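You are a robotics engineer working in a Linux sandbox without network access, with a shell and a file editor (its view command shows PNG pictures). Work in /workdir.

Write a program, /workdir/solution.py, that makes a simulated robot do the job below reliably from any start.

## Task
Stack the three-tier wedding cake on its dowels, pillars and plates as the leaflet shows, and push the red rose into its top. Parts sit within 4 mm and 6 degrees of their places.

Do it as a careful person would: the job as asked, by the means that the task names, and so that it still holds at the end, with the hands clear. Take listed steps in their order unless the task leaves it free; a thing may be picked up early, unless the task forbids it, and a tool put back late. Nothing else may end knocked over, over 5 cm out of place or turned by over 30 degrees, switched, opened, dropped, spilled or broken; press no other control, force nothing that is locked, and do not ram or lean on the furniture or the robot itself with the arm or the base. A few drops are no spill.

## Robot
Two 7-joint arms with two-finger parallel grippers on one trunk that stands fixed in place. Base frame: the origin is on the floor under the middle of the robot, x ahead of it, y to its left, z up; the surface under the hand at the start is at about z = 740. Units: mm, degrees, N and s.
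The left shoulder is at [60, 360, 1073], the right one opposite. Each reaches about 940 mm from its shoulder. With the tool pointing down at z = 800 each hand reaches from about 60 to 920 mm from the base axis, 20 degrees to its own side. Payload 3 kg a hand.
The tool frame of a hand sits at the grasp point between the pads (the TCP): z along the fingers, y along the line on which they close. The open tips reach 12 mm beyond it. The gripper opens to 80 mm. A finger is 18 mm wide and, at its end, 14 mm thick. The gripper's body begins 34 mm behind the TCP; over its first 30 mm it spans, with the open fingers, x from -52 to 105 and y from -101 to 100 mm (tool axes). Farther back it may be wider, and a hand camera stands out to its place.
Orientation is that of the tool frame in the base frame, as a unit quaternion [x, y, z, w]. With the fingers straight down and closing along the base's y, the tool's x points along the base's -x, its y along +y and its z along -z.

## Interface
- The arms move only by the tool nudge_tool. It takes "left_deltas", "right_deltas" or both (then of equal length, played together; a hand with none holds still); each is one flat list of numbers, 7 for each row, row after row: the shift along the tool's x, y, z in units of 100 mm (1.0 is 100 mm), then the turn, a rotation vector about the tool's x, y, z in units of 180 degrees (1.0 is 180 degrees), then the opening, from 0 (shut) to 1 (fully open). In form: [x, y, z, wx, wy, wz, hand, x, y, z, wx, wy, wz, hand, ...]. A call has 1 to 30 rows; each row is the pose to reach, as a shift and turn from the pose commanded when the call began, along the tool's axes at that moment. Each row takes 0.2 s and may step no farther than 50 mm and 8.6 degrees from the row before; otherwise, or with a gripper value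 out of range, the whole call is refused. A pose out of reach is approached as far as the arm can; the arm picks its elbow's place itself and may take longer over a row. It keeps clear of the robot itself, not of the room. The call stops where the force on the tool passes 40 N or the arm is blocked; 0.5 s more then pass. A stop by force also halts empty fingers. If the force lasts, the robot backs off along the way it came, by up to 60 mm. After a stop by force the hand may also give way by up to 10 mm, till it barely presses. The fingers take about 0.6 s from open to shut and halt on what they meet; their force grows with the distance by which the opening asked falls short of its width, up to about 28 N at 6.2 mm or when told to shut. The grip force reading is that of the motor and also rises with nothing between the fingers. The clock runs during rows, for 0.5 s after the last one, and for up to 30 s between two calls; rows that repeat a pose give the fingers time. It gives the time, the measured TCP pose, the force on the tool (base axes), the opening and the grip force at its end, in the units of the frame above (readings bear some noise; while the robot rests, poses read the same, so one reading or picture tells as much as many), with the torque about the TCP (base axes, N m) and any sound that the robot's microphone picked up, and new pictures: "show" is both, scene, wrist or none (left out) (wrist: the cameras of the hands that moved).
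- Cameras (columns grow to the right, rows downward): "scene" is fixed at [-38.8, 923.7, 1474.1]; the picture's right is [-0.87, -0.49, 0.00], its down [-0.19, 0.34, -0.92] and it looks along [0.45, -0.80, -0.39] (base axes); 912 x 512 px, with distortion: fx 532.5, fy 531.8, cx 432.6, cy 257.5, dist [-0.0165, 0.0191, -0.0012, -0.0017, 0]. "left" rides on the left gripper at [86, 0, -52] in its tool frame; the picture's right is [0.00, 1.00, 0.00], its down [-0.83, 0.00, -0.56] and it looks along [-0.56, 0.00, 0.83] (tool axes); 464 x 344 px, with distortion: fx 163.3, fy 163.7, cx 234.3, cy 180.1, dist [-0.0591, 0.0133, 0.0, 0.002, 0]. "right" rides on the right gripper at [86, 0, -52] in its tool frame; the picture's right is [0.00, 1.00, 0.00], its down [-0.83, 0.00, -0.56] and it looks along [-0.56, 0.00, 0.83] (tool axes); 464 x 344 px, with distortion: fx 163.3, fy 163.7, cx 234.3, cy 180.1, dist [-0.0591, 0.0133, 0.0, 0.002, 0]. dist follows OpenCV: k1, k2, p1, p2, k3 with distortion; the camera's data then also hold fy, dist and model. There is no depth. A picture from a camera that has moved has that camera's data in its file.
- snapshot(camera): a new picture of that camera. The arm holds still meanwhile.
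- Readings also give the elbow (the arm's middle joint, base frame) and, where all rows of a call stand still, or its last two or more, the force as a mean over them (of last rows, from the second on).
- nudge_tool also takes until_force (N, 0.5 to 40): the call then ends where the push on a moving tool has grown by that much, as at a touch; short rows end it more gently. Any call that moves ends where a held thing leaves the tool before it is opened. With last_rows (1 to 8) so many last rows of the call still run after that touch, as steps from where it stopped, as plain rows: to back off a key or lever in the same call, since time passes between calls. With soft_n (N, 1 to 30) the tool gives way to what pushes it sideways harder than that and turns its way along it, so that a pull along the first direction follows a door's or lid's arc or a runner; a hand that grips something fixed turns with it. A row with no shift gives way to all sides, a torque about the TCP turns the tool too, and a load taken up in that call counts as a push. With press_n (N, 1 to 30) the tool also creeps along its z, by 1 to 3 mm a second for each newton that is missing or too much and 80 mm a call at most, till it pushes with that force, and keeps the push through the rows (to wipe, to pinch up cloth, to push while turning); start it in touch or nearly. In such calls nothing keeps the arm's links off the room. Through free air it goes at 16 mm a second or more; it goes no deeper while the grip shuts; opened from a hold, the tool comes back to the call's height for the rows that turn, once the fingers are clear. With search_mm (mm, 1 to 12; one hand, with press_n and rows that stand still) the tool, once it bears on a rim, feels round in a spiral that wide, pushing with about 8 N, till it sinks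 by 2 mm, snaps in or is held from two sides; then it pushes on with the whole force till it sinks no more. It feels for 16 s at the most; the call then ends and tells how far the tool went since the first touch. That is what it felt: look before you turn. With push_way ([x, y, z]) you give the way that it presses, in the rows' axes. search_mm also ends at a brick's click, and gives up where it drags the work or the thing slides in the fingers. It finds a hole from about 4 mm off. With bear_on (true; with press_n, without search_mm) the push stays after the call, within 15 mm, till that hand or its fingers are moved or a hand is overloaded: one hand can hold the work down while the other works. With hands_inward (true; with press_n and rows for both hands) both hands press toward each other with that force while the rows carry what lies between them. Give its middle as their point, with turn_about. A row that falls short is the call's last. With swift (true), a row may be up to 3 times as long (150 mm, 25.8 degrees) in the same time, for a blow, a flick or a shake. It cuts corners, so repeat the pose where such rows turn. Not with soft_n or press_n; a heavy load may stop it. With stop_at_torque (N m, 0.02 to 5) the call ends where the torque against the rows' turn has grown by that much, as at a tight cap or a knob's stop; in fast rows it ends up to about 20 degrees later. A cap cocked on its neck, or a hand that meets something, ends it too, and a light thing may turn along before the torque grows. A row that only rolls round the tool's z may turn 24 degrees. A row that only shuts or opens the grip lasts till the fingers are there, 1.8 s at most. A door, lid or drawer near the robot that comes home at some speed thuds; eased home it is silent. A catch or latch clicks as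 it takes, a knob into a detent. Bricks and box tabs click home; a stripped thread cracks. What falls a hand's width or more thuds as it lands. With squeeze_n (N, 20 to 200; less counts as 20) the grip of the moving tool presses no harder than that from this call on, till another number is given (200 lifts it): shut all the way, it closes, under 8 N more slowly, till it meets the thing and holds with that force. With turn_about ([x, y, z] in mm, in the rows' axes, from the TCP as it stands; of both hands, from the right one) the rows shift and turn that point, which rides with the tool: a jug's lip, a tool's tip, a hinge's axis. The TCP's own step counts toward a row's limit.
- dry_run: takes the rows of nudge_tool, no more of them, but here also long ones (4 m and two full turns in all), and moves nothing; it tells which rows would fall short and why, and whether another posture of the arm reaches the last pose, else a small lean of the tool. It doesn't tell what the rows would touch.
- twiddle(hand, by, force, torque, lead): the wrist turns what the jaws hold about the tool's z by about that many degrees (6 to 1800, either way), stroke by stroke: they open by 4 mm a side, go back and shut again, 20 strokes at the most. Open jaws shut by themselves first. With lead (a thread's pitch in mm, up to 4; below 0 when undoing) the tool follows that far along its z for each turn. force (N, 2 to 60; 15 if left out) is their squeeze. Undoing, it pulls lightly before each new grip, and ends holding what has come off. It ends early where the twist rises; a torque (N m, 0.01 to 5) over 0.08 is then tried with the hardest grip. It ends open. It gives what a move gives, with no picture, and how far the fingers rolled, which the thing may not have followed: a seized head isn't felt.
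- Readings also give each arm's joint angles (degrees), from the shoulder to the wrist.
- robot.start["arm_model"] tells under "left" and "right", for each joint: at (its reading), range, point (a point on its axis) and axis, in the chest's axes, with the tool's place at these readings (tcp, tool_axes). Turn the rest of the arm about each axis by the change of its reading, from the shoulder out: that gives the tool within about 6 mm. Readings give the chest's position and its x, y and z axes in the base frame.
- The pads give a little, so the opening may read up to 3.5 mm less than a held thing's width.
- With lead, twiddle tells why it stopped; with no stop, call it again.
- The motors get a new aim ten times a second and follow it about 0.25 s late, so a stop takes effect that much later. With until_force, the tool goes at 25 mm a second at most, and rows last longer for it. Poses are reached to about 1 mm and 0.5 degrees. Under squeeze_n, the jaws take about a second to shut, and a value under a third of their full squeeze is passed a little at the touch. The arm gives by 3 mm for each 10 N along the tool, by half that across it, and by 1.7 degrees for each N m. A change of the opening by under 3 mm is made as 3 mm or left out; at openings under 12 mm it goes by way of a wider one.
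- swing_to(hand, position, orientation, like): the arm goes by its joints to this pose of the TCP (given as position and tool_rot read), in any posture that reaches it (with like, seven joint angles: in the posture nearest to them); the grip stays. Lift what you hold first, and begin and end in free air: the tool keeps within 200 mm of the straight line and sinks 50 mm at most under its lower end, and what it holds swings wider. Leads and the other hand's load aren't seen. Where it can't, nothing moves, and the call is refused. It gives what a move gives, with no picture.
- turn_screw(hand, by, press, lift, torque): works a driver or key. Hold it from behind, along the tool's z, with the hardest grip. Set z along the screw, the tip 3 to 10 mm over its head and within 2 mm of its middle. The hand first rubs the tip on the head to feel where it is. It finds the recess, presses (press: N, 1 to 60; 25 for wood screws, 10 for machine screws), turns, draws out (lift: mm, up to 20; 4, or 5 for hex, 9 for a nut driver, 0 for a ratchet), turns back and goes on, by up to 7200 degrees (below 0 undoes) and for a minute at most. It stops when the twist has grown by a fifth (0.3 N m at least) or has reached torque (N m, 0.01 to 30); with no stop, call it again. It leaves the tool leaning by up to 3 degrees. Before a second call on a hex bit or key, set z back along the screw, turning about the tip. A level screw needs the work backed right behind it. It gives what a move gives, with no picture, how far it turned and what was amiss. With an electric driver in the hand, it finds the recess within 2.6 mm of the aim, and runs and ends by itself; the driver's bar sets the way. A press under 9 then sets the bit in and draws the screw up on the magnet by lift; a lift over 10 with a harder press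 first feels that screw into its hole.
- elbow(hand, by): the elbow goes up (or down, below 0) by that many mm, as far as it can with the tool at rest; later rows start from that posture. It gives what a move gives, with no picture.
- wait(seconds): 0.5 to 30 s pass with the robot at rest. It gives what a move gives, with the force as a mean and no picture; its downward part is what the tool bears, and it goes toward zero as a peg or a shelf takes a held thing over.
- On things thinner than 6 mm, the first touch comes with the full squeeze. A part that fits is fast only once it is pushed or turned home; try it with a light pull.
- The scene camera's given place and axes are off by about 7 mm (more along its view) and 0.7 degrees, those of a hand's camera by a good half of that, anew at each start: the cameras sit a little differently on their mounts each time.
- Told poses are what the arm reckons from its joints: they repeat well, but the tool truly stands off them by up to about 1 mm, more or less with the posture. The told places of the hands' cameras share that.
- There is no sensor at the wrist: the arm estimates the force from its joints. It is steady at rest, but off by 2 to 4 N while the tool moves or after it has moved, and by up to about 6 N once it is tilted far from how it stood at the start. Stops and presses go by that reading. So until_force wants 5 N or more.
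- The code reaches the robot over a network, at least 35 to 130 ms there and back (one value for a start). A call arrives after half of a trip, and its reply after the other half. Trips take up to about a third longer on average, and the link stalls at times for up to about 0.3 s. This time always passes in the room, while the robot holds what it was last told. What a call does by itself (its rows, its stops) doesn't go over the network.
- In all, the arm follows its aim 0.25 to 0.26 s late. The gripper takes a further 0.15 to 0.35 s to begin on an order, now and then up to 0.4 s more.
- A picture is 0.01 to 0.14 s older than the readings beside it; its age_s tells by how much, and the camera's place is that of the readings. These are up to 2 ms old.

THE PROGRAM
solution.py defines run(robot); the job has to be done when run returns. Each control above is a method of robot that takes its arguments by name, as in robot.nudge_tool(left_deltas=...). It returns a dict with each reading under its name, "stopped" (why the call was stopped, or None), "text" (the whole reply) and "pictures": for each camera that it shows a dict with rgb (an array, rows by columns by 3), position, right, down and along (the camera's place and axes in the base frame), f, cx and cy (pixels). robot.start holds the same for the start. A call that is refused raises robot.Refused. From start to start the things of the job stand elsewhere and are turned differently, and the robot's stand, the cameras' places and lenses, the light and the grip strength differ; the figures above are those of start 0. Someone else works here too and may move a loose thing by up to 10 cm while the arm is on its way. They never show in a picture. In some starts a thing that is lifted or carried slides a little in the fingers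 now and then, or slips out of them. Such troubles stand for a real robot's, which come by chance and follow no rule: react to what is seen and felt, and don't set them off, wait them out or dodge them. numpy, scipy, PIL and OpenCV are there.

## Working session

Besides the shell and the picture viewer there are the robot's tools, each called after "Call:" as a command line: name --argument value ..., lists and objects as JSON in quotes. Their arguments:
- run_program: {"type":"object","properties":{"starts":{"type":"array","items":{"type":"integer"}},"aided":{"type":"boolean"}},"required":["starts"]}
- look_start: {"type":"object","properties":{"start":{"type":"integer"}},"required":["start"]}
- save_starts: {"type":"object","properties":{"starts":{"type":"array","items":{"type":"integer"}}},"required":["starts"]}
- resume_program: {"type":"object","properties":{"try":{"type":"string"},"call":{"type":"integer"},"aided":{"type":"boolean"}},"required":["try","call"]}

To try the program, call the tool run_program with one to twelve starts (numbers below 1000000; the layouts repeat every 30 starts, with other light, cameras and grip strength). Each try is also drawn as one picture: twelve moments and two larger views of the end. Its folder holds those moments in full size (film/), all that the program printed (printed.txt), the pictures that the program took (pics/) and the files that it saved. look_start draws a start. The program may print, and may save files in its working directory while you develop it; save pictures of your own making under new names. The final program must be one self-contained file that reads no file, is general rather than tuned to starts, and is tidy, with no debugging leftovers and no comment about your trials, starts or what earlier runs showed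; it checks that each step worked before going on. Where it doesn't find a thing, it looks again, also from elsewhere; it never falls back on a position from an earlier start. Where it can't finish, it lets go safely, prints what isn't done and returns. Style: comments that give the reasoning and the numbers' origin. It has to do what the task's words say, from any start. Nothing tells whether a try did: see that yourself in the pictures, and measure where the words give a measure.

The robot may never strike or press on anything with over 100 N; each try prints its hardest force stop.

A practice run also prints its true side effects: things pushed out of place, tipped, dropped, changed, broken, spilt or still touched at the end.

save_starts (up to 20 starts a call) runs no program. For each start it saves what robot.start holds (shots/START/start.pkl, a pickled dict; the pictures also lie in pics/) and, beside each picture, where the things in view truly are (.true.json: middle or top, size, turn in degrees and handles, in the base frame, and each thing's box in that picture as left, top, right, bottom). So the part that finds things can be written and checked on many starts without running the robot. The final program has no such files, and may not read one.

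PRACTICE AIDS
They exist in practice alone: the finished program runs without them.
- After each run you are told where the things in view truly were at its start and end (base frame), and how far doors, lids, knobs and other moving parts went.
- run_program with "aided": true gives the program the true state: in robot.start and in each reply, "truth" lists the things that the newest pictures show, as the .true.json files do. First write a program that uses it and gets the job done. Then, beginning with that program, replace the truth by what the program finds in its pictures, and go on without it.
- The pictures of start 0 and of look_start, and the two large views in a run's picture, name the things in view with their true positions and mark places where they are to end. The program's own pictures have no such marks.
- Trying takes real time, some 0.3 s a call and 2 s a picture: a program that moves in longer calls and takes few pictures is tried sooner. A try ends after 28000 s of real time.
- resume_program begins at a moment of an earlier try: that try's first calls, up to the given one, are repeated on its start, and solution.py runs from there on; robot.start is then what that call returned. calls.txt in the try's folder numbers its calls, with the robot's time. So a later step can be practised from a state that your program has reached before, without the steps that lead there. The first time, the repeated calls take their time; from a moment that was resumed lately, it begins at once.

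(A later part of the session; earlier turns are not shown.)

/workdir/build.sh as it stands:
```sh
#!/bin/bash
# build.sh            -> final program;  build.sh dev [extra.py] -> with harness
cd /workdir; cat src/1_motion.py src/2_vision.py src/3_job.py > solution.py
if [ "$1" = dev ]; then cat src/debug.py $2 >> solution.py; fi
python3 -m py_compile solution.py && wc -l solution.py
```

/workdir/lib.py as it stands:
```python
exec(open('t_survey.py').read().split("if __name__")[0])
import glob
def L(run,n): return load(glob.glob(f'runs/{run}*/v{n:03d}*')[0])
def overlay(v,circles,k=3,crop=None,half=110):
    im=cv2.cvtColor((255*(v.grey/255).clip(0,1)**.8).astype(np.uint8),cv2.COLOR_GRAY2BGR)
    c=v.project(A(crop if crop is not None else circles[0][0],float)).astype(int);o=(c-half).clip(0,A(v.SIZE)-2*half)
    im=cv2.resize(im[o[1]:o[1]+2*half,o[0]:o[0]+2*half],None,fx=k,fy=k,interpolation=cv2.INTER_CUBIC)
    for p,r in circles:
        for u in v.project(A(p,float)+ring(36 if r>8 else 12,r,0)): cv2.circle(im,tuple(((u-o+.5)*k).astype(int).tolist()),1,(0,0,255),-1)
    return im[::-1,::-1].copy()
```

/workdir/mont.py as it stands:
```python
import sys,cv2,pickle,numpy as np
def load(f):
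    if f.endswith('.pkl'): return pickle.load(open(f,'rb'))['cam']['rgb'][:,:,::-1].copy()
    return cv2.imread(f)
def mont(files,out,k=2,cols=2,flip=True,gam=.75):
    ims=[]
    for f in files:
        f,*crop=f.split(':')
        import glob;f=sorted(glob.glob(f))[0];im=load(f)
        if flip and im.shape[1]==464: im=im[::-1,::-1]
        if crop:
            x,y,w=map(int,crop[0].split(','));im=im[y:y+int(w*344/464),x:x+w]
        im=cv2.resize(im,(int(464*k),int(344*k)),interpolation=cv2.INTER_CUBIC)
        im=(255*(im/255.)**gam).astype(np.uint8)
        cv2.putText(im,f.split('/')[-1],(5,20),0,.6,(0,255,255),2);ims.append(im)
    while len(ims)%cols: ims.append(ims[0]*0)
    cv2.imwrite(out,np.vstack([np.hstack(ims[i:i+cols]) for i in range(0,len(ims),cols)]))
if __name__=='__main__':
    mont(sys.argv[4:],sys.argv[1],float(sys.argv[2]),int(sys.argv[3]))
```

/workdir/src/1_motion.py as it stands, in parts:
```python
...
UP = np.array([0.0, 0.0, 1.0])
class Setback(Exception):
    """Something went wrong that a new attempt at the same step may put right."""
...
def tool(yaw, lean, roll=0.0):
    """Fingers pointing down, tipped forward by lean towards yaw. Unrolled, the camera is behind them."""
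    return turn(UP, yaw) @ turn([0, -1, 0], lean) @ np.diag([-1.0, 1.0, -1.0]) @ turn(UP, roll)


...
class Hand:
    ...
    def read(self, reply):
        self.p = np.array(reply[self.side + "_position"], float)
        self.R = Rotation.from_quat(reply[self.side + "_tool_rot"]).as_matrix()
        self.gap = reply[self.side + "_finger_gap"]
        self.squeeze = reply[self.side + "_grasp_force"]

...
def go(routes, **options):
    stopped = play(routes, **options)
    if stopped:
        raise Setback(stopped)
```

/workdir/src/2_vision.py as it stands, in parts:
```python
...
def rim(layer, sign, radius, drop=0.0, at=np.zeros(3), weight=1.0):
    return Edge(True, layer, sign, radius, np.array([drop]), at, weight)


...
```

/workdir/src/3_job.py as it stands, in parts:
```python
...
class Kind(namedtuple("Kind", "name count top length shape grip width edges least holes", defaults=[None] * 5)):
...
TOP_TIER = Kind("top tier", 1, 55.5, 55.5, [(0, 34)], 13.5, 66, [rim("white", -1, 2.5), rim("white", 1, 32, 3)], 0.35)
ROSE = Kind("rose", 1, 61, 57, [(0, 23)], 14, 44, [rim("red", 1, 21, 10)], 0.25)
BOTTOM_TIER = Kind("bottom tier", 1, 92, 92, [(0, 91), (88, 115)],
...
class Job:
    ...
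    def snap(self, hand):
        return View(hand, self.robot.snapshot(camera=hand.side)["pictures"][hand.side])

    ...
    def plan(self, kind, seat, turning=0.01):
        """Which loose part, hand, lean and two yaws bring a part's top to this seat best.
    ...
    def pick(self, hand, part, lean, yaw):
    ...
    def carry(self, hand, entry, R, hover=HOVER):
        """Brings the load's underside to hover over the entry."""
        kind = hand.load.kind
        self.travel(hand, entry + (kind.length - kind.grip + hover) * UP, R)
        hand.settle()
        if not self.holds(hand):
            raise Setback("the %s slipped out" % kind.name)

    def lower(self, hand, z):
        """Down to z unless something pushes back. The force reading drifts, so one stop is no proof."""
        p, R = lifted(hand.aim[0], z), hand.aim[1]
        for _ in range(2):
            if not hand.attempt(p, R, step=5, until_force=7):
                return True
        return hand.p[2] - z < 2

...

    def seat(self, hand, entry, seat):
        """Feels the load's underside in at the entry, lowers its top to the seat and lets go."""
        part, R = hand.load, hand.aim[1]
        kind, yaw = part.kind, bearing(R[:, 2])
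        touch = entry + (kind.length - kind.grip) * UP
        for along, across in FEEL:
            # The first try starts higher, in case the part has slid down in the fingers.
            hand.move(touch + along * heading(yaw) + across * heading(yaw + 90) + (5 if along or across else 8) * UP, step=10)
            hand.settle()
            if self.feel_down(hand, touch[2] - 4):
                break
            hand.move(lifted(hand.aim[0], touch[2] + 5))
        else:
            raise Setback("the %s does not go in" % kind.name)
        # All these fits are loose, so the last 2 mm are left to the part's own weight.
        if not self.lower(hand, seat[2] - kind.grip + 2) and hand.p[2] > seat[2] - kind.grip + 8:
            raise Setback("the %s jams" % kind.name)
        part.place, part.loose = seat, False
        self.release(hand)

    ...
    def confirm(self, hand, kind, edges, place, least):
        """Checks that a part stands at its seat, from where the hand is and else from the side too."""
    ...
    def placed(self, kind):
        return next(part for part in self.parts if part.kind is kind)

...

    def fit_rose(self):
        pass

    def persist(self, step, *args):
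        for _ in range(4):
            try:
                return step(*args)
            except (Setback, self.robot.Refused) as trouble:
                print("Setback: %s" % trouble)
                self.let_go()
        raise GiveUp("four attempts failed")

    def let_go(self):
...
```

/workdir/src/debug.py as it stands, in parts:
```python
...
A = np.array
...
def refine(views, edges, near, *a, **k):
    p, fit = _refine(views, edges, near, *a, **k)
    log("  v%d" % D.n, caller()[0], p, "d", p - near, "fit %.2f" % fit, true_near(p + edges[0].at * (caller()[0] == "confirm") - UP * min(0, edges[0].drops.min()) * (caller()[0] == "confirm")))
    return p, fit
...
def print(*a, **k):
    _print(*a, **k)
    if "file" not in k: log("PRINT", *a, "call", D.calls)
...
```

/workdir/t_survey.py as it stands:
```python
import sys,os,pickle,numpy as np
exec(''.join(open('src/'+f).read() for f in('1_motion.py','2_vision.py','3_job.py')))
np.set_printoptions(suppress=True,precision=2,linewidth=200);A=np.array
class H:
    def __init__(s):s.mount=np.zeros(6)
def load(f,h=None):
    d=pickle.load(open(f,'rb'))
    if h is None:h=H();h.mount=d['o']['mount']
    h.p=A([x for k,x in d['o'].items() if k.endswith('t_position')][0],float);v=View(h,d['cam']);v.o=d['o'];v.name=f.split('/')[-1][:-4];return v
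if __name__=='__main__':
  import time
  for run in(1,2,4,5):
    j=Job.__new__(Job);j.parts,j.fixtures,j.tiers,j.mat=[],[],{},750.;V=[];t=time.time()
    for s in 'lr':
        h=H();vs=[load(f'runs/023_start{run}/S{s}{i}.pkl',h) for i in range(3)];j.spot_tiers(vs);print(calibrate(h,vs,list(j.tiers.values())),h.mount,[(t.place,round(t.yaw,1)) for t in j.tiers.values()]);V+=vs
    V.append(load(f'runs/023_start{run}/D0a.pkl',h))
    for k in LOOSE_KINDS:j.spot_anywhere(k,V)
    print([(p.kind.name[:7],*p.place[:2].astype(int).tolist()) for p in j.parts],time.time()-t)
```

```bash
cd /workdir && cat > /tmp/t.py <<'E'
exec(open('lib.py').read())
import glob
for f in sorted(glob.glob('runs/02[7-9]*/v*.pkl')): print(f,end=' ')
print()
for n in (5,6):
    v=L('030',n); print(v.tcp)
    print(refine([v],[rim("red",1,23,14)],A([794,50,940.]),10,height=0), [ (z,round(refine([v],[rim("red",1,23,14)],A([794,50,z]),10)[1],2), refine([v],[rim("red",1,23,14)],A([794,50,z]),10)[0][:2]) for z in (930,935,940,945,950)])
v7=L('030',7);v6=L('030',6)
print(refine([v7,v6],[rim("red",1,23,14)],A([794,50,940.]),10,height=10))
ims=[overlay(v7,[([794,50,913.3],32),([794,50,913.3+12],23)],k=8,half=50),overlay(L('030',2),[([794,50,913.3],32)],k=8,half=50)]
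cv2.imwrite('v/a.png',np.hstack(ims))
E
python3 /tmp/t.py
```

```text
runs/027_start8/v001_tour.pkl runs/027_start8/v002_tour.pkl runs/027_start8/v003_tour.pkl runs/027_start8/v004_tour.pkl runs/027_start8/v005_tour.pkl runs/027_start8/v006_tour.pkl runs/027_start8/v007_tour.pkl runs/027_start8/v008_tour.pkl runs/027_start8/v009_inspect.pkl runs/027_start8/v010_inspect.pkl runs/027_start8/v011_show_plate.pkl runs/027_start8/v012_show_plate.pkl runs/027_start8/v013_show_plate.pkl runs/027_start8/v014_inspect.pkl runs/027_start8/v015_inspect.pkl runs/027_start8/v016_inspect.pkl runs/027_start8/v017_inspect.pkl runs/027_start8/v018_fit_top_tier.pkl runs/027_start8/v019_confirm.pkl runs/027_start8/v020_inspect.pkl runs/027_start8/v021_inspect.pkl runs/027_start8/v022_confirm.pkl runs/027_start8/v023_confirm.pkl runs/027_start8/v024_confirm.pkl runs/028_start8/v001_top.pkl runs/028_start8/v002_top.pkl runs/028_start8/v003_top.pkl runs/028_start8/v004_top.pkl runs/029_start8/v001_inspect.pkl runs/029_start8/v002_inspect.pkl runs/029_start8/v003_rose.pkl runs/029_start8/v004_rose.pkl 
[792.7  49.5 918.8]
(array([806.3,  61. , 940. ]), np.float32(0.19762899)) [(930, np.float32(0.36), array([790.45,  48.15])), (935, np.float32(0.32), array([791.45,  49.  ])), (940, np.float32(0.2), array([806.3,  61. ])), (945, np.float32(0.08), array([799.55,  61.7 ])), (950, np.float32(-0.0), array([804.5,  57. ]))]
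[792.3  49.3 990.6]
(array([789.5 ,  48.35, 940.  ]), np.float32(0.35492128)) [(930, np.float32(0.33), array([797.8 ,  52.65])), (935, np.float32(0.29), array([793.85,  50.5 ])), (940, np.float32(0.35), array([789.5 ,  48.35])), (945, np.float32(0.57), array([792.05,  48.7 ])), (950, np.float32(0.64), array([785.2 ,  44.85]))]
(array([790.15,  47.85, 945.65]), np.float32(0.57245845))
```

View /workdir/v/a.png

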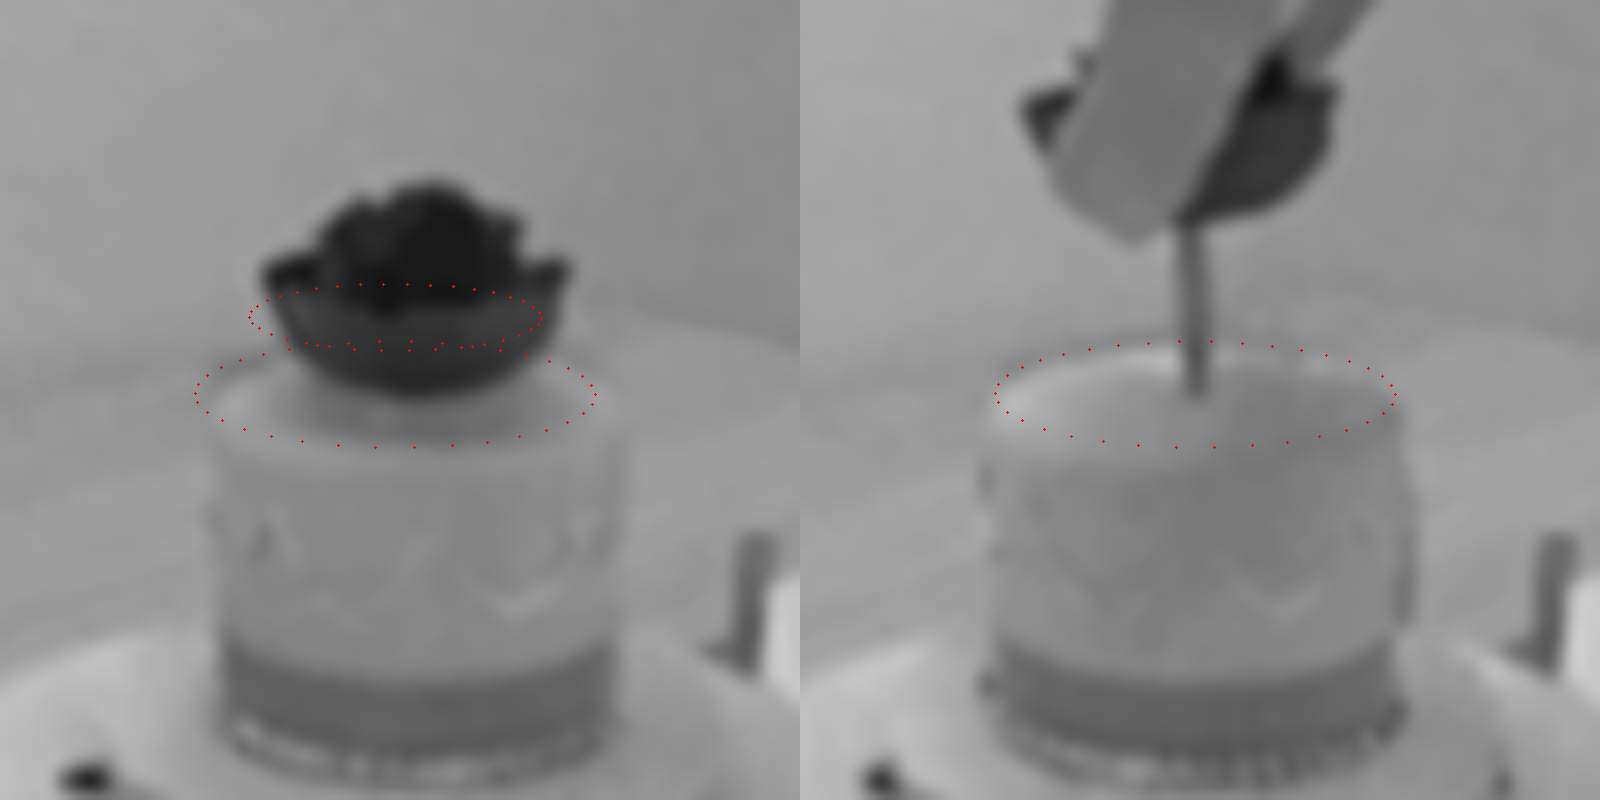

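```bash
cd /workdir && python3 mont.py v/b.png 1.6 2 "runs/029*/v001*:152,100,160" "runs/029*/v002*:152,100,160" "runs/029*/v003*:132,40,200" "runs/029*/v004*:152,90,160"
```

```text
(no output)
```

View /workdir/v/b.png

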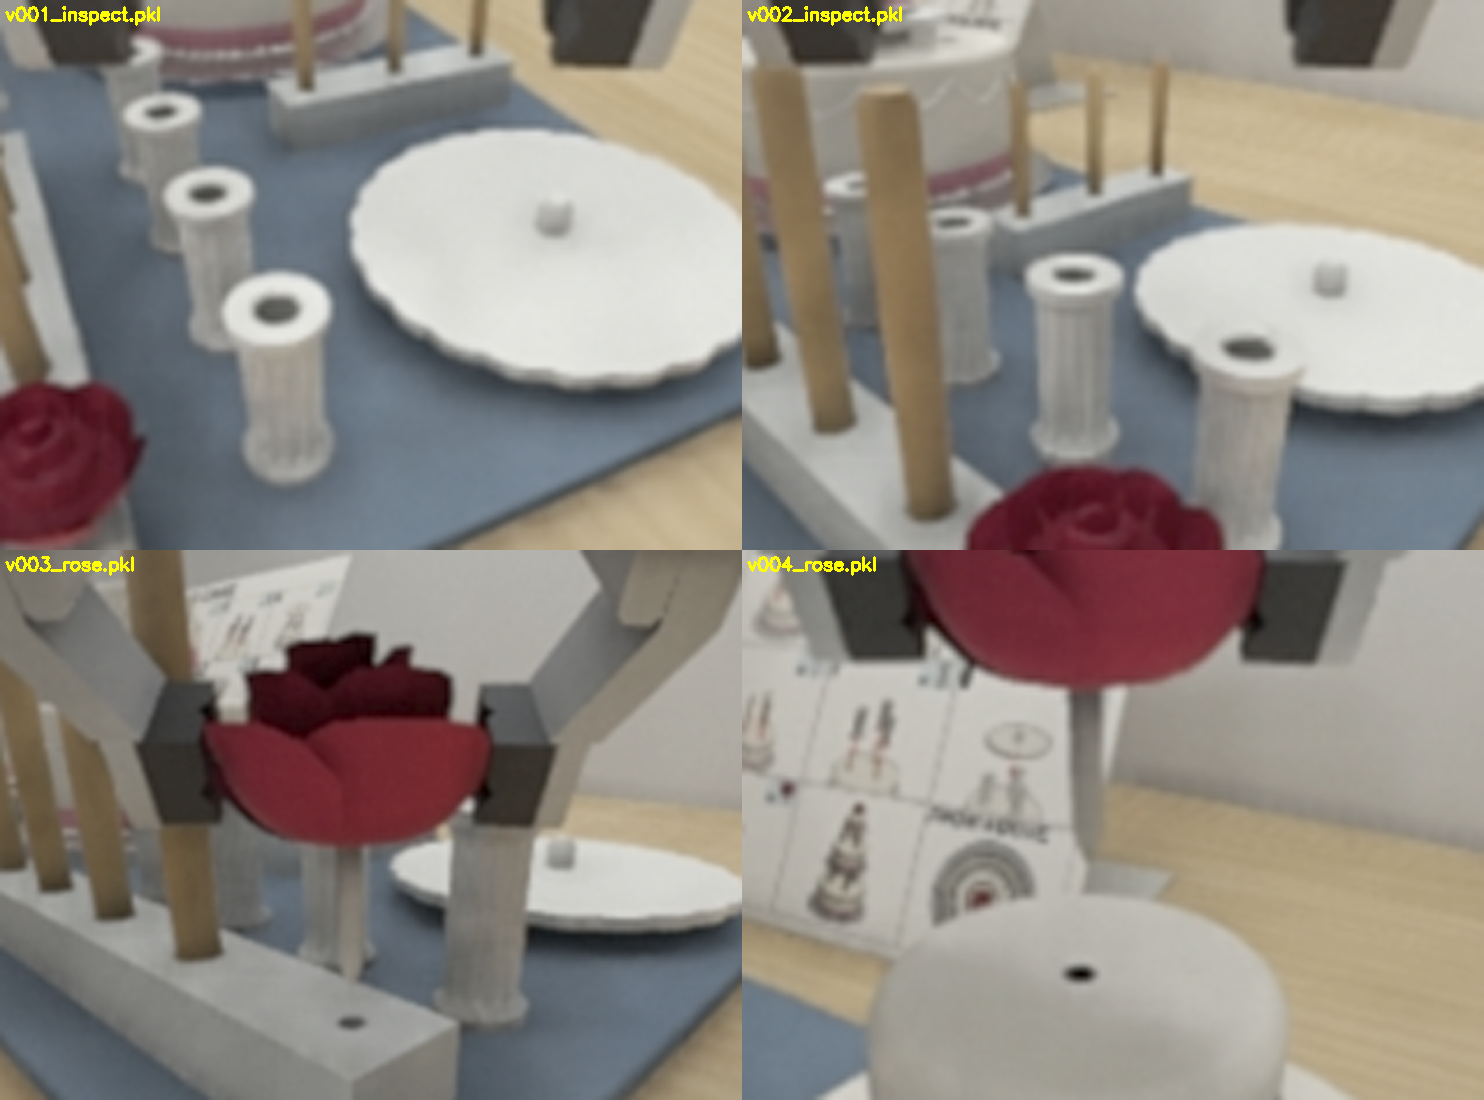

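```bash
cd /workdir && python3 - <<'E'
s=open('src/3_job.py').read()
s=s.replace('''ROSE = Kind("rose", 1, 61, 57, [(0, 23)], 14, 44, [rim("red", 1, 21, 10)], 0.25)''','''# The rose is taken so high that the fingertips stay 4 mm off the cake when its head is home.
ROSE = Kind("rose", 1, 61, 57, [(0, 23)], 9, 44, [rim("red", 1, 23, 14)], 0.5)
ROSE_HEAD = 28.0''')
s=s.replace('''    def seat(self, hand, entry, seat):
        """Feels the load's underside in at the entry, lowers its top to the seat and lets go."""''','''    def seat(self, hand, entry, seat, short=2.0):
        """Feels the load's underside in at the entry, lowers its top to the seat and lets go.

        The fits are loose, so the last millimetres ("short") can be left to the part's own weight.
        """''')
s=s.replace('''        # All these fits are loose, so the last 2 mm are left to the part's own weight.
        if not self.lower(hand, seat[2] - kind.grip + 2) and''','''        if not self.lower(hand, seat[2] - kind.grip + short) and''')
s=s.replace('''    def fit_rose(self):
        pass
''','''    def fit_rose(self):
        tier = self.placed(TOP_TIER)
        part, hand, lean, first, yaw = self.plan(ROSE, tier.place + ROSE_HEAD * UP)
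        self.pick(hand, part, lean, first)
        self.carry(hand, tier.place, tool(yaw, lean))
        hole, fit = refine([self.snap(hand)], TOP_TIER.edges[:1], tier.place)
        if fit < 0.4:
            raise Setback("the hole in the top tier does not show")
        # One millimetre beyond its seat, the arm pushes the head home with 2 N or so.
        self.seat(hand, hole, hole + ROSE_HEAD * UP, short=-1.0)
        self.confirm(hand, ROSE, ROSE.edges, hole + ROSE_HEAD * UP, 0.3)
''')
open('src/3_job.py','w').write(s)
E
./build.sh dev
```

```text
1104 solution.py
```

Call:
run_program --starts '[9,10,11,12]' --aided true

```text
start 9: the program ran to its end; ended at 153 s after 89 calls; force stops 0; side effects: none; picture: runs/031_start9/film.png
truly, at the start (base frame, mm): bottom cake tier middle [795.0, 50.0, 796.0], turned -90.0 degrees; long cake dowel middle [630.0, -115.0, 814.0], turned -90.0 degrees; long cake pillar middle [697.0, -115.0, 780.0], turned -90.0 degrees; long cake dowel middle [630.0, -163.0, 814.0], turned -90.0 degrees; long cake pillar middle [697.0, -177.0, 780.0], turned -90.0 degrees; long cake dowel middle [630.0, -211.0, 814.0], turned -90.0 degrees; long cake pillar middle [697.0, -239.0, 780.0], turned -90.0 degrees; long cake dowel middle [630.0, -259.0, 814.0], turned -90.0 degrees; long cake pillar middle [697.0, -301.0, 780.0], turned -90.0 degrees; large separator plate middle [830.0, -255.0, 765.0], turned -90.0 degrees; middle cake tier middle [700.0, 320.0, 808.0], turned -90.0 degrees; short cake dowel middle [780.0, -115.0, 797.0], turned -90.0 degrees; short cake pillar middle [630.0, 110.0, 772.0], turned -90.0 degrees; short cake dowel middle [830.0, -115.0, 797.0], turned -90.0 degrees; short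 cake pillar middle [630.0, 50.0, 772.0], turned -90.0 degrees; short cake dowel middle [880.0, -115.0, 797.0], turned -90.0 degrees
truly, at the end (base frame, mm): bottom cake tier middle [795.0, 50.0, 796.0], turned -90.0 degrees; long cake dowel middle [832.0, 86.0, 827.0], turned -75.0 degrees; long cake pillar middle [697.0, -115.0, 780.0], turned -90.0 degrees; long cake dowel middle [758.0, 86.0, 827.0], turned -82.0 degrees; long cake pillar middle [697.0, -177.0, 780.0], turned -90.0 degrees; long cake dowel middle [831.0, 13.0, 827.0], turned -68.0 degrees; long cake pillar middle [697.0, -239.0, 780.0], turned -90.0 degrees; long cake dowel middle [630.0, -259.0, 814.0], turned -90.0 degrees; long cake pillar middle [697.0, -301.0, 780.0], turned -90.0 degrees; large separator plate middle [830.0, -255.0, 765.0], turned -90.0 degrees; middle cake tier middle [700.0, 320.0, 808.0], turned -90.0 degrees; short cake dowel middle [780.0, -115.0, 797.0], turned -90.0 degrees; short cake pillar middle [630.0, 110.0, 772.0], turned -90.0 degrees; short cake dowel middle [830.0, -115.0, 797.0], turned -90.0 degrees; short cake pillar middle [630.0, 50.0, 772.0], turned -90.0 degrees; short cake dowel middle [880.0, -115.0, 797.0], turned -90.0 degrees
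Done: survey of the table
Setback: the left arm fell short
Setback: the left arm fell short
Setback: the left arm fell short
Setback: the left arm fell short
Gave up: four attempts failed. Not done: long dowels, long pillars, large plate, middle tier, short dowels, short pillars, small plate, top tier, rose.

start 10: the program ran to its end; ended at 156 s after 91 calls; force stops 0; side effects: none; picture: runs/031_start10/film.png
truly, at the start (base frame, mm): bottom cake tier middle [795.0, 50.0, 796.0], turned -90.0 degrees; long cake dowel middle [630.0, -115.0, 814.0], turned -90.0 degrees; long cake pillar middle [697.0, -115.0, 780.0], turned -90.0 degrees; long cake dowel middle [630.0, -163.0, 814.0], turned -90.0 degrees; long cake pillar middle [697.0, -177.0, 780.0], turned -90.0 degrees; long cake dowel middle [630.0, -211.0, 814.0], turned -90.0 degrees; long cake pillar middle [697.0, -239.0, 780.0], turned -90.0 degrees; long cake dowel middle [630.0, -259.0, 814.0], turned -90.0 degrees; long cake pillar middle [697.0, -301.0, 780.0], turned -90.0 degrees; large separator plate middle [830.0, -255.0, 765.0], turned -90.0 degrees; middle cake tier middle [700.0, 320.0, 808.0], turned -90.0 degrees; short cake dowel middle [780.0, -115.0, 797.0], turned -90.0 degrees; short cake pillar middle [630.0, 110.0, 772.0], turned -90.0 degrees; short cake dowel middle [830.0, -115.0, 797.0], turned -90.0 degrees; short cake pillar middle [630.0, 50.0, 772.0], turned -90.0 degrees; short cake dowel middle [880.0, -115.0, 797.0], turned -90.0 degrees
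truly, at the end (base frame, mm): bottom cake tier middle [795.0, 50.0, 796.0], turned -90.0 degrees; long cake dowel middle [831.0, 87.0, 827.0], turned -75.0 degrees; long cake pillar middle [697.0, -115.0, 780.0], turned -90.0 degrees; long cake dowel middle [758.0, 87.0, 827.0], turned -81.0 degrees; long cake pillar middle [697.0, -177.0, 780.0], turned -90.0 degrees; long cake dowel middle [832.0, 13.0, 827.0], turned -69.0 degrees; long cake pillar middle [697.0, -239.0, 780.0], turned -90.0 degrees; long cake dowel middle [630.0, -259.0, 814.0], turned -90.0 degrees; long cake pillar middle [697.0, -301.0, 780.0], turned -90.0 degrees; large separator plate middle [830.0, -255.0, 765.0], turned -90.0 degrees; middle cake tier middle [700.0, 320.0, 808.0], turned -90.0 degrees; short cake dowel middle [780.0, -115.0, 797.0], turned -90.0 degrees; short cake pillar middle [630.0, 110.0, 772.0], turned -90.0 degrees; short cake dowel middle [830.0, -115.0, 797.0], turned -90.0 degrees; short cake pillar middle [630.0, 50.0, 772.0], turned -90.0 degrees; short cake dowel middle [880.0, -115.0, 797.0], turned -90.0 degrees
Done: survey of the table
Setback: the left arm fell short
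Setback: the left arm fell short
Setback: the left arm fell short
Setback: the left arm fell short
Gave up: four attempts failed. Not done: long dowels, long pillars, large plate, middle tier, short dowels, short pillars, small plate, top tier, rose.

start 11: the program ran to its end; ended at 394 s after 212 calls; force stops 0; side effects: none; picture: runs/031_start11/film.png
truly, at the start (base frame, mm): bottom cake tier middle [795.0, 50.0, 796.0], turned -90.0 degrees; long cake dowel middle [630.0, -115.0, 814.0], turned -90.0 degrees; long cake pillar middle [697.0, -115.0, 780.0], turned -90.0 degrees; long cake dowel middle [630.0, -163.0, 814.0], turned -90.0 degrees; long cake pillar middle [697.0, -177.0, 780.0], turned -90.0 degrees; long cake dowel middle [630.0, -211.0, 814.0], turned -90.0 degrees; long cake pillar middle [697.0, -239.0, 780.0], turned -90.0 degrees; long cake dowel middle [630.0, -259.0, 814.0], turned -90.0 degrees; long cake pillar middle [697.0, -301.0, 780.0], turned -90.0 degrees; large separator plate middle [830.0, -255.0, 765.0], turned -90.0 degrees; middle cake tier middle [700.0, 320.0, 808.0], turned -90.0 degrees; short cake dowel middle [780.0, -115.0, 797.0], turned -90.0 degrees; short cake pillar middle [630.0, 110.0, 772.0], turned -90.0 degrees; short cake dowel middle [830.0, -115.0, 797.0], turned -90.0 degrees; short cake pillar middle [630.0, 50.0, 772.0], turned -90.0 degrees; short cake dowel middle [880.0, -115.0, 797.0], turned -90.0 degrees
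truly, at the end (base frame, mm): bottom cake tier middle [795.0, 50.0, 796.0], turned -90.0 degrees; long cake dowel middle [832.0, 87.0, 827.0], turned -75.0 degrees; long cake pillar middle [697.0, -115.0, 780.0], turned -90.0 degrees; long cake dowel middle [832.0, 13.0, 827.0], turned -89.0 degrees; long cake pillar middle [697.0, -177.0, 780.0], turned -90.0 degrees; long cake dowel middle [677.0, -250.0, 756.0], turned 2.0 degrees; long cake pillar middle [697.0, -239.0, 780.0], turned -90.0 degrees; long cake dowel middle [627.0, -262.0, 814.0], turned -93.0 degrees; long cake pillar middle [697.0, -301.0, 780.0], turned -90.0 degrees; large separator plate middle [830.0, -255.0, 765.0], turned -90.0 degrees; middle cake tier middle [700.0, 320.0, 808.0], turned -90.0 degrees; short cake dowel middle [780.0, -115.0, 797.0], turned -90.0 degrees; short cake pillar middle [630.0, 110.0, 772.0], turned -90.0 degrees; short cake dowel middle [830.0, -115.0, 797.0], turned -90.0 degrees; short cake pillar middle [630.0, 50.0, 772.0], turned -90.0 degrees; short cake dowel middle [880.0, -115.0, 797.0], turned -90.0 degrees
Done: survey of the table
Setback: the long dowel jams
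Setback: the long dowel is no longer where it was
Setback: the left arm fell short
Setback: the left arm fell short
Setback: the left arm fell short
Setback: the left arm fell short
Gave up: four attempts failed. Not done: long dowels, long pillars, large plate, middle tier, short dowels, short pillars, small plate, top tier, rose.

start 12: the program ran to its end; ended at 418 s after 237 calls; force stops 0; side effects: long dowel on the floor; picture: runs/031_start12/film.png
truly, at the start (base frame, mm): bottom cake tier middle [795.0, 50.0, 796.0], turned -90.0 degrees; long cake dowel middle [630.0, -115.0, 814.0], turned -90.0 degrees; long cake pillar middle [697.0, -115.0, 780.0], turned -90.0 degrees; long cake dowel middle [630.0, -163.0, 814.0], turned -90.0 degrees; long cake pillar middle [697.0, -177.0, 780.0], turned -90.0 degrees; long cake dowel middle [630.0, -211.0, 814.0], turned -90.0 degrees; long cake pillar middle [697.0, -239.0, 780.0], turned -90.0 degrees; long cake dowel middle [630.0, -259.0, 814.0], turned -90.0 degrees; long cake pillar middle [697.0, -301.0, 780.0], turned -90.0 degrees; large separator plate middle [830.0, -255.0, 765.0], turned -90.0 degrees; middle cake tier middle [700.0, 320.0, 808.0], turned -90.0 degrees; short cake dowel middle [780.0, -115.0, 797.0], turned -90.0 degrees; short cake pillar middle [630.0, 110.0, 772.0], turned -90.0 degrees; short cake dowel middle [830.0, -115.0, 797.0], turned -90.0 degrees; short cake pillar middle [630.0, 50.0, 772.0], turned -90.0 degrees; short cake dowel middle [880.0, -115.0, 797.0], turned -90.0 degrees
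truly, at the end (base frame, mm): bottom cake tier middle [795.0, 50.0, 796.0], turned -90.0 degrees; long cake dowel middle [832.0, 86.0, 827.0], turned -75.0 degrees; long cake pillar middle [697.0, -115.0, 780.0], turned -90.0 degrees; long cake dowel middle [831.0, 13.0, 827.0], turned -89.0 degrees; long cake pillar middle [697.0, -177.0, 780.0], turned -90.0 degrees; long cake pillar middle [697.0, -239.0, 780.0], turned -90.0 degrees; long cake dowel middle [686.0, -270.0, 771.0], turned -114.0 degrees; long cake pillar middle [697.0, -301.0, 780.0], turned -90.0 degrees; large separator plate middle [830.0, -255.0, 765.0], turned -90.0 degrees; middle cake tier middle [700.0, 320.0, 808.0], turned -90.0 degrees; short cake dowel middle [780.0, -115.0, 797.0], turned -90.0 degrees; short cake pillar middle [630.0, 110.0, 772.0], turned -90.0 degrees; short cake dowel middle [830.0, -115.0, 797.0], turned -90.0 degrees; short cake pillar middle [630.0, 50.0, 772.0], turned -90.0 degrees; short cake dowel middle [880.0, -115.0, 797.0], turned -90.0 degrees; short cake pillar middle [630.0, -10.0, 772.0], turned -90.0 degrees
Done: survey of the table
Setback: the long dowel jams
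Setback: the long dowel is no longer where it was
Setback: the long dowel jams
Setback: the left arm fell short
Setback: the left arm fell short
Setback: the left arm fell short
Gave up: four attempts failed. Not done: long dowels, long pillars, large plate, middle tier, short dowels, short pillars, small plate, top tier, rose.
```

```bash
cd /workdir; cut -c1-260 runs/031_start9/log.txt; echo; grep -v '^[0-9]* spot' runs/031_start11/log.txt | cut -c1-260
```

```text
13 calib left True [ 0.  -1.  -2.8 -0.5 -0.1 -0.2] [(array([794.8,  50.3, 841.3]), np.float64(135.0)), (array([699.6, 320. , 843.9]), np.float64(120.1))]
30 calib right True [ 0.1 -1.  -1.  -0.2  0.2  0.4] [(array([794.6,  50.1, 841.3]), np.float64(134.9)), (array([699.6, 320.3, 843.2]), np.float64(120.1))]
30 spot long dowel missing 0 [[630.0, -258.0], [630.0, -162.0], [630.0, -210.0], [630.0, -114.0]]
30 spot short dowel missing 0 [[780.0, -114.0], [828.0, -114.0], [876.0, -114.0]]
30 spot long pillar missing 0 [[696.0, -300.0], [696.0, -114.0], [696.0, -177.0], [696.0, -240.0]]
30 spot short pillar missing 0 [[630.0, 111.0], [630.0, 51.0], [630.0, -9.0]]
30 spot large plate missing 0 [[828.0, -255.0]]
30 spot small plate missing 0 [[858.0, 375.0]]
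30 spot top tier missing 0 [[864.0, 240.0]]
30 spot rose missing 0 [[630.0, -315.0]]
30 PRINT Done: survey of the table call 18
30 plan long dowel [ 630.  -114.   873.2] left lean 30 yaws -38 -22 call 18
46   v10 inspect [ 630.1 -114.8  873.2] d [ 0.1 -0.8  0. ] fit 0.96 T[long cake dowel [ 630. -115.] y-90 t0 z[754. 874.]]
53   picked gap 11.2 F 35.4 q [ 43  37  -3 104   1   9   3]
57   carried [831.3  86.8 969.3] gap 11.2 F 35.4 q [22 43 -3 81  7 27 -8]
57   v11 measure_tier [795.8  49.6 840.4] d [ 1.2 -0.5 -0.9] fit 0.81 T[bottom cake tier [795.  50.] y-90 t0 z[750. 842.]]
71   v12 confirm [794.2  49.8 840.4] d [-1.5  0.2  0. ] fit 0.97 T[long cake dowel [832.  86.] y-75 t0 z[767. 887.]]
71   v12 measure_tier [795.9  49.1 840.4] d [ 0.1 -0.5 -0. ] fit 0.92 T[bottom cake tier [795.  50.] y-90 t0 z[750. 842.]]
71 plan long dowel [ 630.  -210.   873.2] left lean 30 yaws -45 -22 call 41
77   v14 inspect [ 631.7 -212.3  873.2] d [ 1.7 -2.3  0. ] fit 0.97 T[long cake dowel [ 630. -211.] y-90 t0 z[754. 874.]]
84   picked gap 11.0 F 35.4 q [44 48  1 84 -2 18  1]
88   carried [833.4  12.3 968.4] gap 11.0 F 35.1 q [28 49 -5 70  5 31  0]
88   v15 measure_tier [796.3  49.6 839.8] d [ 0.4  0.5 -0.5] fit 0.52 T[bottom cake tier [795.  50.] y-90 t0 z[750. 842.]]
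102   v16 confirm [794.1  50.4 839.8] d [-2.2  0.9  0. ] fit 0.95 T[long cake dowel [831.  13.] y-68 t0 z[767. 887.]]
102   v16 measure_tier [795.3  49.9 841. ] d [-1.   0.4  1.2] fit 0.65 T[bottom cake tier [795.  50.] y-90 t0 z[750. 842.]]
102 plan long dowel [ 630.  -162.   873.2] right lean 30 yaws 22 30 call 63
113   v18 inspect [ 630.2 -162.7  873.2] d [ 0.2 -0.7  0. ] fit 0.95 T[long cake dowel [ 630. -163.] y-90 t0 z[754. 874.]]
119   picked gap 11.2 F 34.8 q [ 17  20   6 134  27  -4 -28]
122   carried [758.4  86.7 969.1] gap 11.2 F 34.9 q [ 41  45 -10  78  10  28  -3]
122   v19 measure_tier [796.1  50.8 839.7] d [ 0.9  0.9 -1.4] fit 0.97 T[bottom cake tier [795.  50.] y-90 t0 z[750. 842.]]
135   v20 confirm [794.6  50.1 839.7] d [-1.5 -0.7  0. ] fit 0.99 T[long cake dowel [758.  86.] y-82 t0 z[767. 887.]]
135   v20 measure_tier [796.2  50.6 839.6] d [ 0.  -0.1 -0. ] fit 0.96 T[bottom cake tier [795.  50.] y-90 t0 z[750. 842.]]
135 plan long dowel [ 630.  -258.   873.2] left lean 30 yaws -45 -30 call 83
144   SHORT ['play', 'go', 'travel', 'inspect'] [(array([ 678. , -193.4, 1078.1]), array([ -5. ,  11.6, 111.9]), np.float64(1.4), array([ 40,  60,   2,  28,   4,  78, -23]))] 
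144 PRINT Setback: the left arm fell short call 85
144 plan long dowel [ 630.  -258.   873.2] left lean 30 yaws -45 -30 call 85
145   SHORT ['play', 'go', 'travel', 'inspect'] [(array([ 678.4, -193.1, 1078.4]), array([ -4.6,  11.9, 112.2]), np.float64(1.4), array([ 40,  60,   2,  28,   4,  78, -23]))] 
145 PRINT Setback: the left arm fell short call 86
145 plan long dowel [ 630.  -258.   873.2] left lean 30 yaws -45 -30 call 86
146   SHORT ['play', 'go', 'travel', 'inspect'] [(array([ 678.3, -193.7, 1078.3]), array([ -4.7,  11.3, 112.1]), np.float64(0.9), array([ 40,  60,   2,  27,   4,  79, -24]))] 
146 PRINT Setback: the left arm fell short call 87
146 plan long dowel [ 630.  -258.   873.2] left lean 30 yaws -45 -30 call 87
148   SHORT ['play', 'go', 'travel', 'inspect'] [(array([ 677.9, -193.9, 1078. ]), array([ -5.1,  11.1, 111.8]), np.float64(0.9), array([ 40,  60,   2,  27,   4,  79, -24]))] 
148 PRINT Setback: the left arm fell short call 88
148 PRINT Gave up: four attempts failed. Not done: long dowels, long pillars, large plate, middle tier, short dowels, short pillars, small plate, top tier, rose. call 88
153 end cpu 11 calls 89 pics 20

14 calib left True [ 1.3  0.   3.3 -0.4  0.2  0.3] [(array([795. ,  49.6, 841.3]), np.float64(135.1)), (array([699.8, 319.4, 843.8]), np.float64(120.0))]
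32 calib right True [-4.6 -2.1  5.4  0.1 -0.   0.1] [(array([795. ,  49.8, 841.3]), np.float64(135.1)), (array([699.6, 319.7, 843.1]), np.float64(120.0))]
32 PRINT Done: survey of the table call 18
32 plan long dowel [ 630.  -114.   873.2] left lean 30 yaws -38 -22 call 18
48   v10 inspect [ 630.2 -115.7  873.2] d [ 0.2 -1.7  0. ] fit 0.98 T[long cake dowel [ 630. -115.] y-90 t0 z[754. 874.]]
54   picked gap 11.1 F 41.2 q [ 43  37  -4 104   2   9   1]
58   carried [832.3  87.  968.8] gap 11.1 F 41.1 q [22 43 -4 81  8 26 -8]
58   v11 measure_tier [795.3  49.3 841. ] d [ 0.4 -0.5 -0.4] fit 0.75 T[bottom cake tier [795.  50.] y-90 t0 z[750. 842.]]
73   v12 confirm [793.3  50.5 841. ] d [-2.   1.2  0. ] fit 0.97 T[long cake dowel [832.  87.] y-75 t0 z[767. 887.]]
73   v12 measure_tier [795.   49.6 841.6] d [-0.3  0.3  0.6] fit 0.83 T[bottom cake tier [795.  50.] y-90 t0 z[750. 842.]]
73 plan long dowel [ 630.  -213.   873.2] left lean 30 yaws -45 -22 call 40
79   v14 inspect [ 632.  -213.3  873.2] d [ 2.  -0.3  0. ] fit 0.98 T[long cake dowel [ 630. -211.] y-90 t0 z[754. 874.]]
86   picked gap 11.0 F 41.0 q [46 48 -1 85  2 18 -1]
90   carried [832.4  13.1 969.6] gap 11.0 F 41.1 q [29 49 -6 70  6 31  0]
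90   v15 measure_tier [795.   49.6 841.4] d [ 0.   0.  -0.2] fit 0.49 T[bottom cake tier [795.  50.] y-90 t0 z[750. 842.]]
100   stop ['play', 'attempt', 'lower'] stopped in row 3 (left hand): the force on the tool changed by as much as was asked; the commanded pose now li
101   stop ['play', 'attempt', 'lower'] stopped in row 3 (left hand): the force on the tool changed by as much as was asked; the commanded pose now li
101   lower stopped at [831.1  13.  943.4] goal 878.4
101 PRINT Setback: the long dowel jams call 60
106   stop ['play', 'attempt', 'lower'] stopped in row 4 (left hand): the force on the tool changed by as much as was asked; the commanded pose now li
108   stop ['play', 'attempt', 'lower'] stopped in row 3 (left hand): the force on the tool changed by as much as was asked; the commanded pose now li
108   lower stopped at [ 631.2 -212.7  884.7] goal 864.2
111 plan long dowel [ 632.  -213.3  873.2] left lean 30 yaws -45 -22 call 66
116   v17 inspect [ 634.6 -222.7  873.2] d [ 2.6 -9.3  0. ] fit -0.09 T[long cake dowel [ 627. -262.] y-93 t5 z[754. 875.]]
160 PRINT Setback: the long dowel is no longer where it was call 95
192 plan long dowel [ 630.  -165.   873.2] right lean 30 yaws 22 22 call 113
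200   v38 inspect [ 630.2 -163.7  873.2] d [0.2 1.3 0. ] fit 0.90 T[long cake dowel [ 630. -163.] y-90 t0 z[754. 874.]]
208   picked gap 11.1 F 41.4 q [ 22  20   3 132  39  -3 -38]
212   carried [831.3  12.1 968.9] gap 11.0 F 41.2 q [ 38  53 -19  66  20  34  -6]
212   v39 measure_tier [795.5  50.  840.1] d [ 0.5  0.4 -1.4] fit 0.71 T[bottom cake tier [795.  50.] y-90 t0 z[749. 842.]]
225   v40 confirm [794.6  49.3 840.1] d [-1.  -0.6  0. ] fit 0.95 T[long cake dowel [832.  13.] y-89 t0 z[767. 887.]]
225   v40 measure_tier [796.2  50.5 840.2] d [0.6 0.5 0.1] fit 0.78 T[bottom cake tier [795.  50.] y-90 t0 z[749. 842.]]
260 plan long dowel [ 630.  -258.   873.2] left lean 30 yaws -45 -22 call 152
269   SHORT ['play', 'go', 'travel', 'inspect'] [(array([ 677.3, -192.4, 1078.5]), array([ -5.7,  12.6, 112.3]), np.float64(1.5), array([ 47,  60, -20,  29,  24,  80, -27]))] 
269 PRINT Setback: the left arm fell short call 154
299 plan long dowel [ 630.  -258.   873.2] left lean 30 yaws -45 -22 call 171
308   SHORT ['play', 'go', 'travel', 'inspect'] [(array([ 678.5, -191.5, 1079.4]), array([ -4.5,  13.5, 113.2]), np.float64(1.2), array([ 47,  62, -25,  26,  29,  81, -28]))] 
308 PRINT Setback: the left arm fell short call 173
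339 plan long dowel [ 630.  -258.   873.2] left lean 30 yaws -45 -22 call 190
349   SHORT ['play', 'go', 'travel', 'inspect'] [(array([ 678.1, -193.7, 1078.9]), array([ -4.9,  11.3, 112.7]), np.float64(1.3), array([ 47,  62, -23,  26,  27,  80, -27]))] 
349 PRINT Setback: the left arm fell short call 192
379 plan long dowel [ 630.  -258.   873.2] left lean 30 yaws -45 -22 call 209
389   SHORT ['play', 'go', 'travel', 'inspect'] [(array([ 677.8, -192.1, 1077.8]), array([ -5.2,  12.9, 111.6]), np.float64(1.1), array([ 47,  61, -22,  28,  26,  80, -28]))] 
389 PRINT Setback: the left arm fell short call 211
389 PRINT Gave up: four attempts failed. Not done: long dowels, long pillars, large plate, middle tier, short dowels, short pillars, small plate, top tier, rose. call 211
394 end cpu 19 calls 212 pics 72
```

```bash
cd /workdir && grep -v '^[0-9]* spot' runs/031_start12/log.txt | cut -c1-240 | head -60
```

```text
13 calib left True [ 0.7 -0.2  4.3 -0.3  0.1  0.1] [(array([794.7,  49.1, 840.9]), np.float64(135.0)), (array([699.5, 319.2, 843.3]), np.float64(120.0))]
30 calib right True [-0.7 -3.5  5.8 -0.1  0.5  0.1] [(array([794.6,  48.9, 841.1]), np.float64(134.9)), (array([699.5, 319.2, 843.3]), np.float64(120.0))]
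30 PRINT Done: survey of the table call 18
30 plan long dowel [ 630.  -114.   873.2] left lean 30 yaws -38 -22 call 18
46   v10 inspect [ 629.9 -115.7  873.2] d [-0.1 -1.7  0. ] fit 0.98 T[long cake dowel [ 630. -115.] y-90 t0 z[754. 874.]]
52   picked gap 11.2 F 30.2 q [ 44  37  -4 104   3   9   1]
57   carried [830.8  85.4 969.7] gap 11.2 F 30.0 q [24 43 -6 81 10 27 -9]
57   v11 measure_tier [794.9  48.8 840.4] d [ 0.3 -0.1 -0.6] fit 0.75 T[bottom cake tier [795.  50.] y-90 t0 z[750. 842.]]
71   v12 confirm [793.4  49.5 840.4] d [-1.5  0.7  0. ] fit 0.98 T[long cake dowel [832.  86.] y-75 t0 z[767. 887.]]
71   v12 measure_tier [794.9  48.8 840.6] d [0.  0.  0.1] fit 0.83 T[bottom cake tier [795.  50.] y-90 t0 z[750. 842.]]
71 plan long dowel [ 630.  -213.   873.2] left lean 30 yaws -45 -22 call 40
76   v14 inspect [ 631.6 -214.   873.2] d [ 1.6 -1.   0. ] fit 0.98 T[long cake dowel [ 630. -211.] y-90 t0 z[754. 874.]]
84   picked gap 11.2 F 29.9 q [46 48 -1 84  2 18 -1]
88   carried [832.1  12.  968.6] gap 11.2 F 30.3 q [29 49 -6 71  6 31 -1]
88   v15 measure_tier [795.1  49.  840.1] d [ 0.1  0.2 -0.5] fit 0.49 T[bottom cake tier [795.  50.] y-90 t0 z[750. 842.]]
97   stop ['play', 'attempt', 'lower'] stopped in row 3 (left hand): the force on the tool changed by as much as was asked; the commanded pose now li
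98   stop ['play', 'attempt', 'lower'] stopped in row 3 (left hand): the force on the tool changed by as much as was asked; the commanded pose now li
98   lower stopped at [831.7  12.3 945.3] goal 877.1
98 PRINT Setback: the long dowel jams call 60
104   stop ['play', 'attempt', 'lower'] stopped in row 4 (left hand): the force on the tool changed by as much as was asked; the commanded pose now li
105   stop ['play', 'attempt', 'lower'] stopped in row 3 (left hand): the force on the tool changed by as much as was asked; the commanded pose now li
105   lower stopped at [ 631.  -213.6  884.6] goal 864.2
108   SOUND ['play', 'go', 'move'] thud, thud
108 plan long dowel [ 631.6 -214.   873.2] left lean 30 yaws -45 -22 call 66
113   v17 inspect [ 636.9 -221.1  873.2] d [ 5.3 -7.1  0. ] fit -0.11 T[long cake dowel [ 630. -259.] y-90 t0 z[754. 874.]]
156 PRINT Setback: the long dowel is no longer where it was call 95
188 plan long dowel [ 630.  -165.   873.2] right lean 30 yaws 22 22 call 113
195   v38 inspect [ 629.8 -163.8  873.2] d [-0.2  1.2  0. ] fit 0.97 T[long cake dowel [ 630. -163.] y-90 t0 z[754. 874.]]
202   picked gap 11.2 F 30.1 q [ 22  20   2 132  39  -3 -38]
206   carried [831.6  12.3 967.3] gap 11.2 F 29.9 q [ 38  53 -19  66  20  34  -6]
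206   v39 measure_tier [795.3  49.7 840.1] d [ 0.2  0.7 -0. ] fit 0.71 T[bottom cake tier [795.  50.] y-90 t0 z[750. 842.]]
220   v40 confirm [793.6  48.2 840.1] d [-1.7 -1.5  0. ] fit 0.95 T[long cake dowel [832.  13.] y-89 t0 z[767. 887.]]
220   v40 measure_tier [794.8  48.9 841.1] d [-0.5 -0.8  1. ] fit 0.79 T[bottom cake tier [795.  50.] y-90 t0 z[750. 842.]]
253 plan long dowel [ 630.  -261.   873.2] left lean 30 yaws -45 -22 call 153
265   v50 inspect [ 626.4 -256.9  873.2] d [-3.6  4.1  0. ] fit 0.96 T[long cake dowel [ 630. -259.] y-90 t0 z[754. 874.]]
273   picked gap 10.9 F 30.1 q [ 65  57 -24  72  34  27 -15]
277   carried [758.5  85.3 969. ] gap 10.9 F 29.9 q [ 50  35 -30 100  39  22 -27]
277   v51 measure_tier [795.3  48.7 840.7] d [ 0.5 -0.1 -0.4] fit 0.97 T[bottom cake tier [795.  50.] y-90 t0 z[750. 842.]]
286   stop ['play', 'attempt', 'lower'] stopped in row 9 (left hand): the force on the tool changed by as much as was asked; the commanded pose now li
287   stop ['play', 'attempt', 'lower'] stopped in row 3 (left hand): the force on the tool changed by as much as was asked; the commanded pose now li
287   lower stopped at [758.2  85.8 915.2] goal 877.7
287 PRINT Setback: the long dowel jams call 173
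294   stop ['play', 'attempt', 'lower'] stopped in row 5 (left hand): the force on the tool changed by as much as was asked; the commanded pose now li
295   stop ['play', 'attempt', 'lower'] stopped in row 3 (left hand): the force on the tool changed by as much as was asked; the commanded pose now li
295   lower stopped at [ 626.7 -257.6  885. ] goal 864.2
326 plan long dowel [ 626.4 -256.9  873.2] left lean 30 yaws -45 -22 call 196
335   SHORT ['play', 'go', 'travel', 'inspect'] [(array([ 674.7, -194.9, 1078.4]), array([ -4.7,   8.9, 112.2]), np.float64(1.0), array([ 51,  62, -37,  29,  39,  81, -30]))] 
335 PRINT Setback: the left arm fell short call 198
365 plan long dowel [ 626.4 -256.9  873.2] left lean 30 yaws -45 -22 call 215
374   SHORT ['play', 'go', 'travel', 'inspect'] [(array([ 675.9, -194.4, 1079.7]), array([ -3.5,   9.4, 113.5]), np.float64(0.9), array([ 50,  64, -40,  25,  43,  83, -30]))] 
374 PRINT Setback: the left arm fell short call 217
404 plan long dowel [ 626.4 -256.9  873.2] left lean 30 yaws -45 -22 call 234
413   SHORT ['play', 'go', 'travel', 'inspect'] [(array([ 676.7, -194.8, 1079.5]), array([ -2.7,   9. , 113.3]), np.float64(1.1), array([ 50,  64, -38,  25,  41,  82, -29]))] 
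413 PRINT Setback: the left arm fell short call 236
413 PRINT Gave up: four attempts failed. Not done: long dowels, long pillars, large plate, middle tier, short dowels, short pillars, small plate, top tier, rose. call 236
418 end cpu 19 calls 237 pics 75
```

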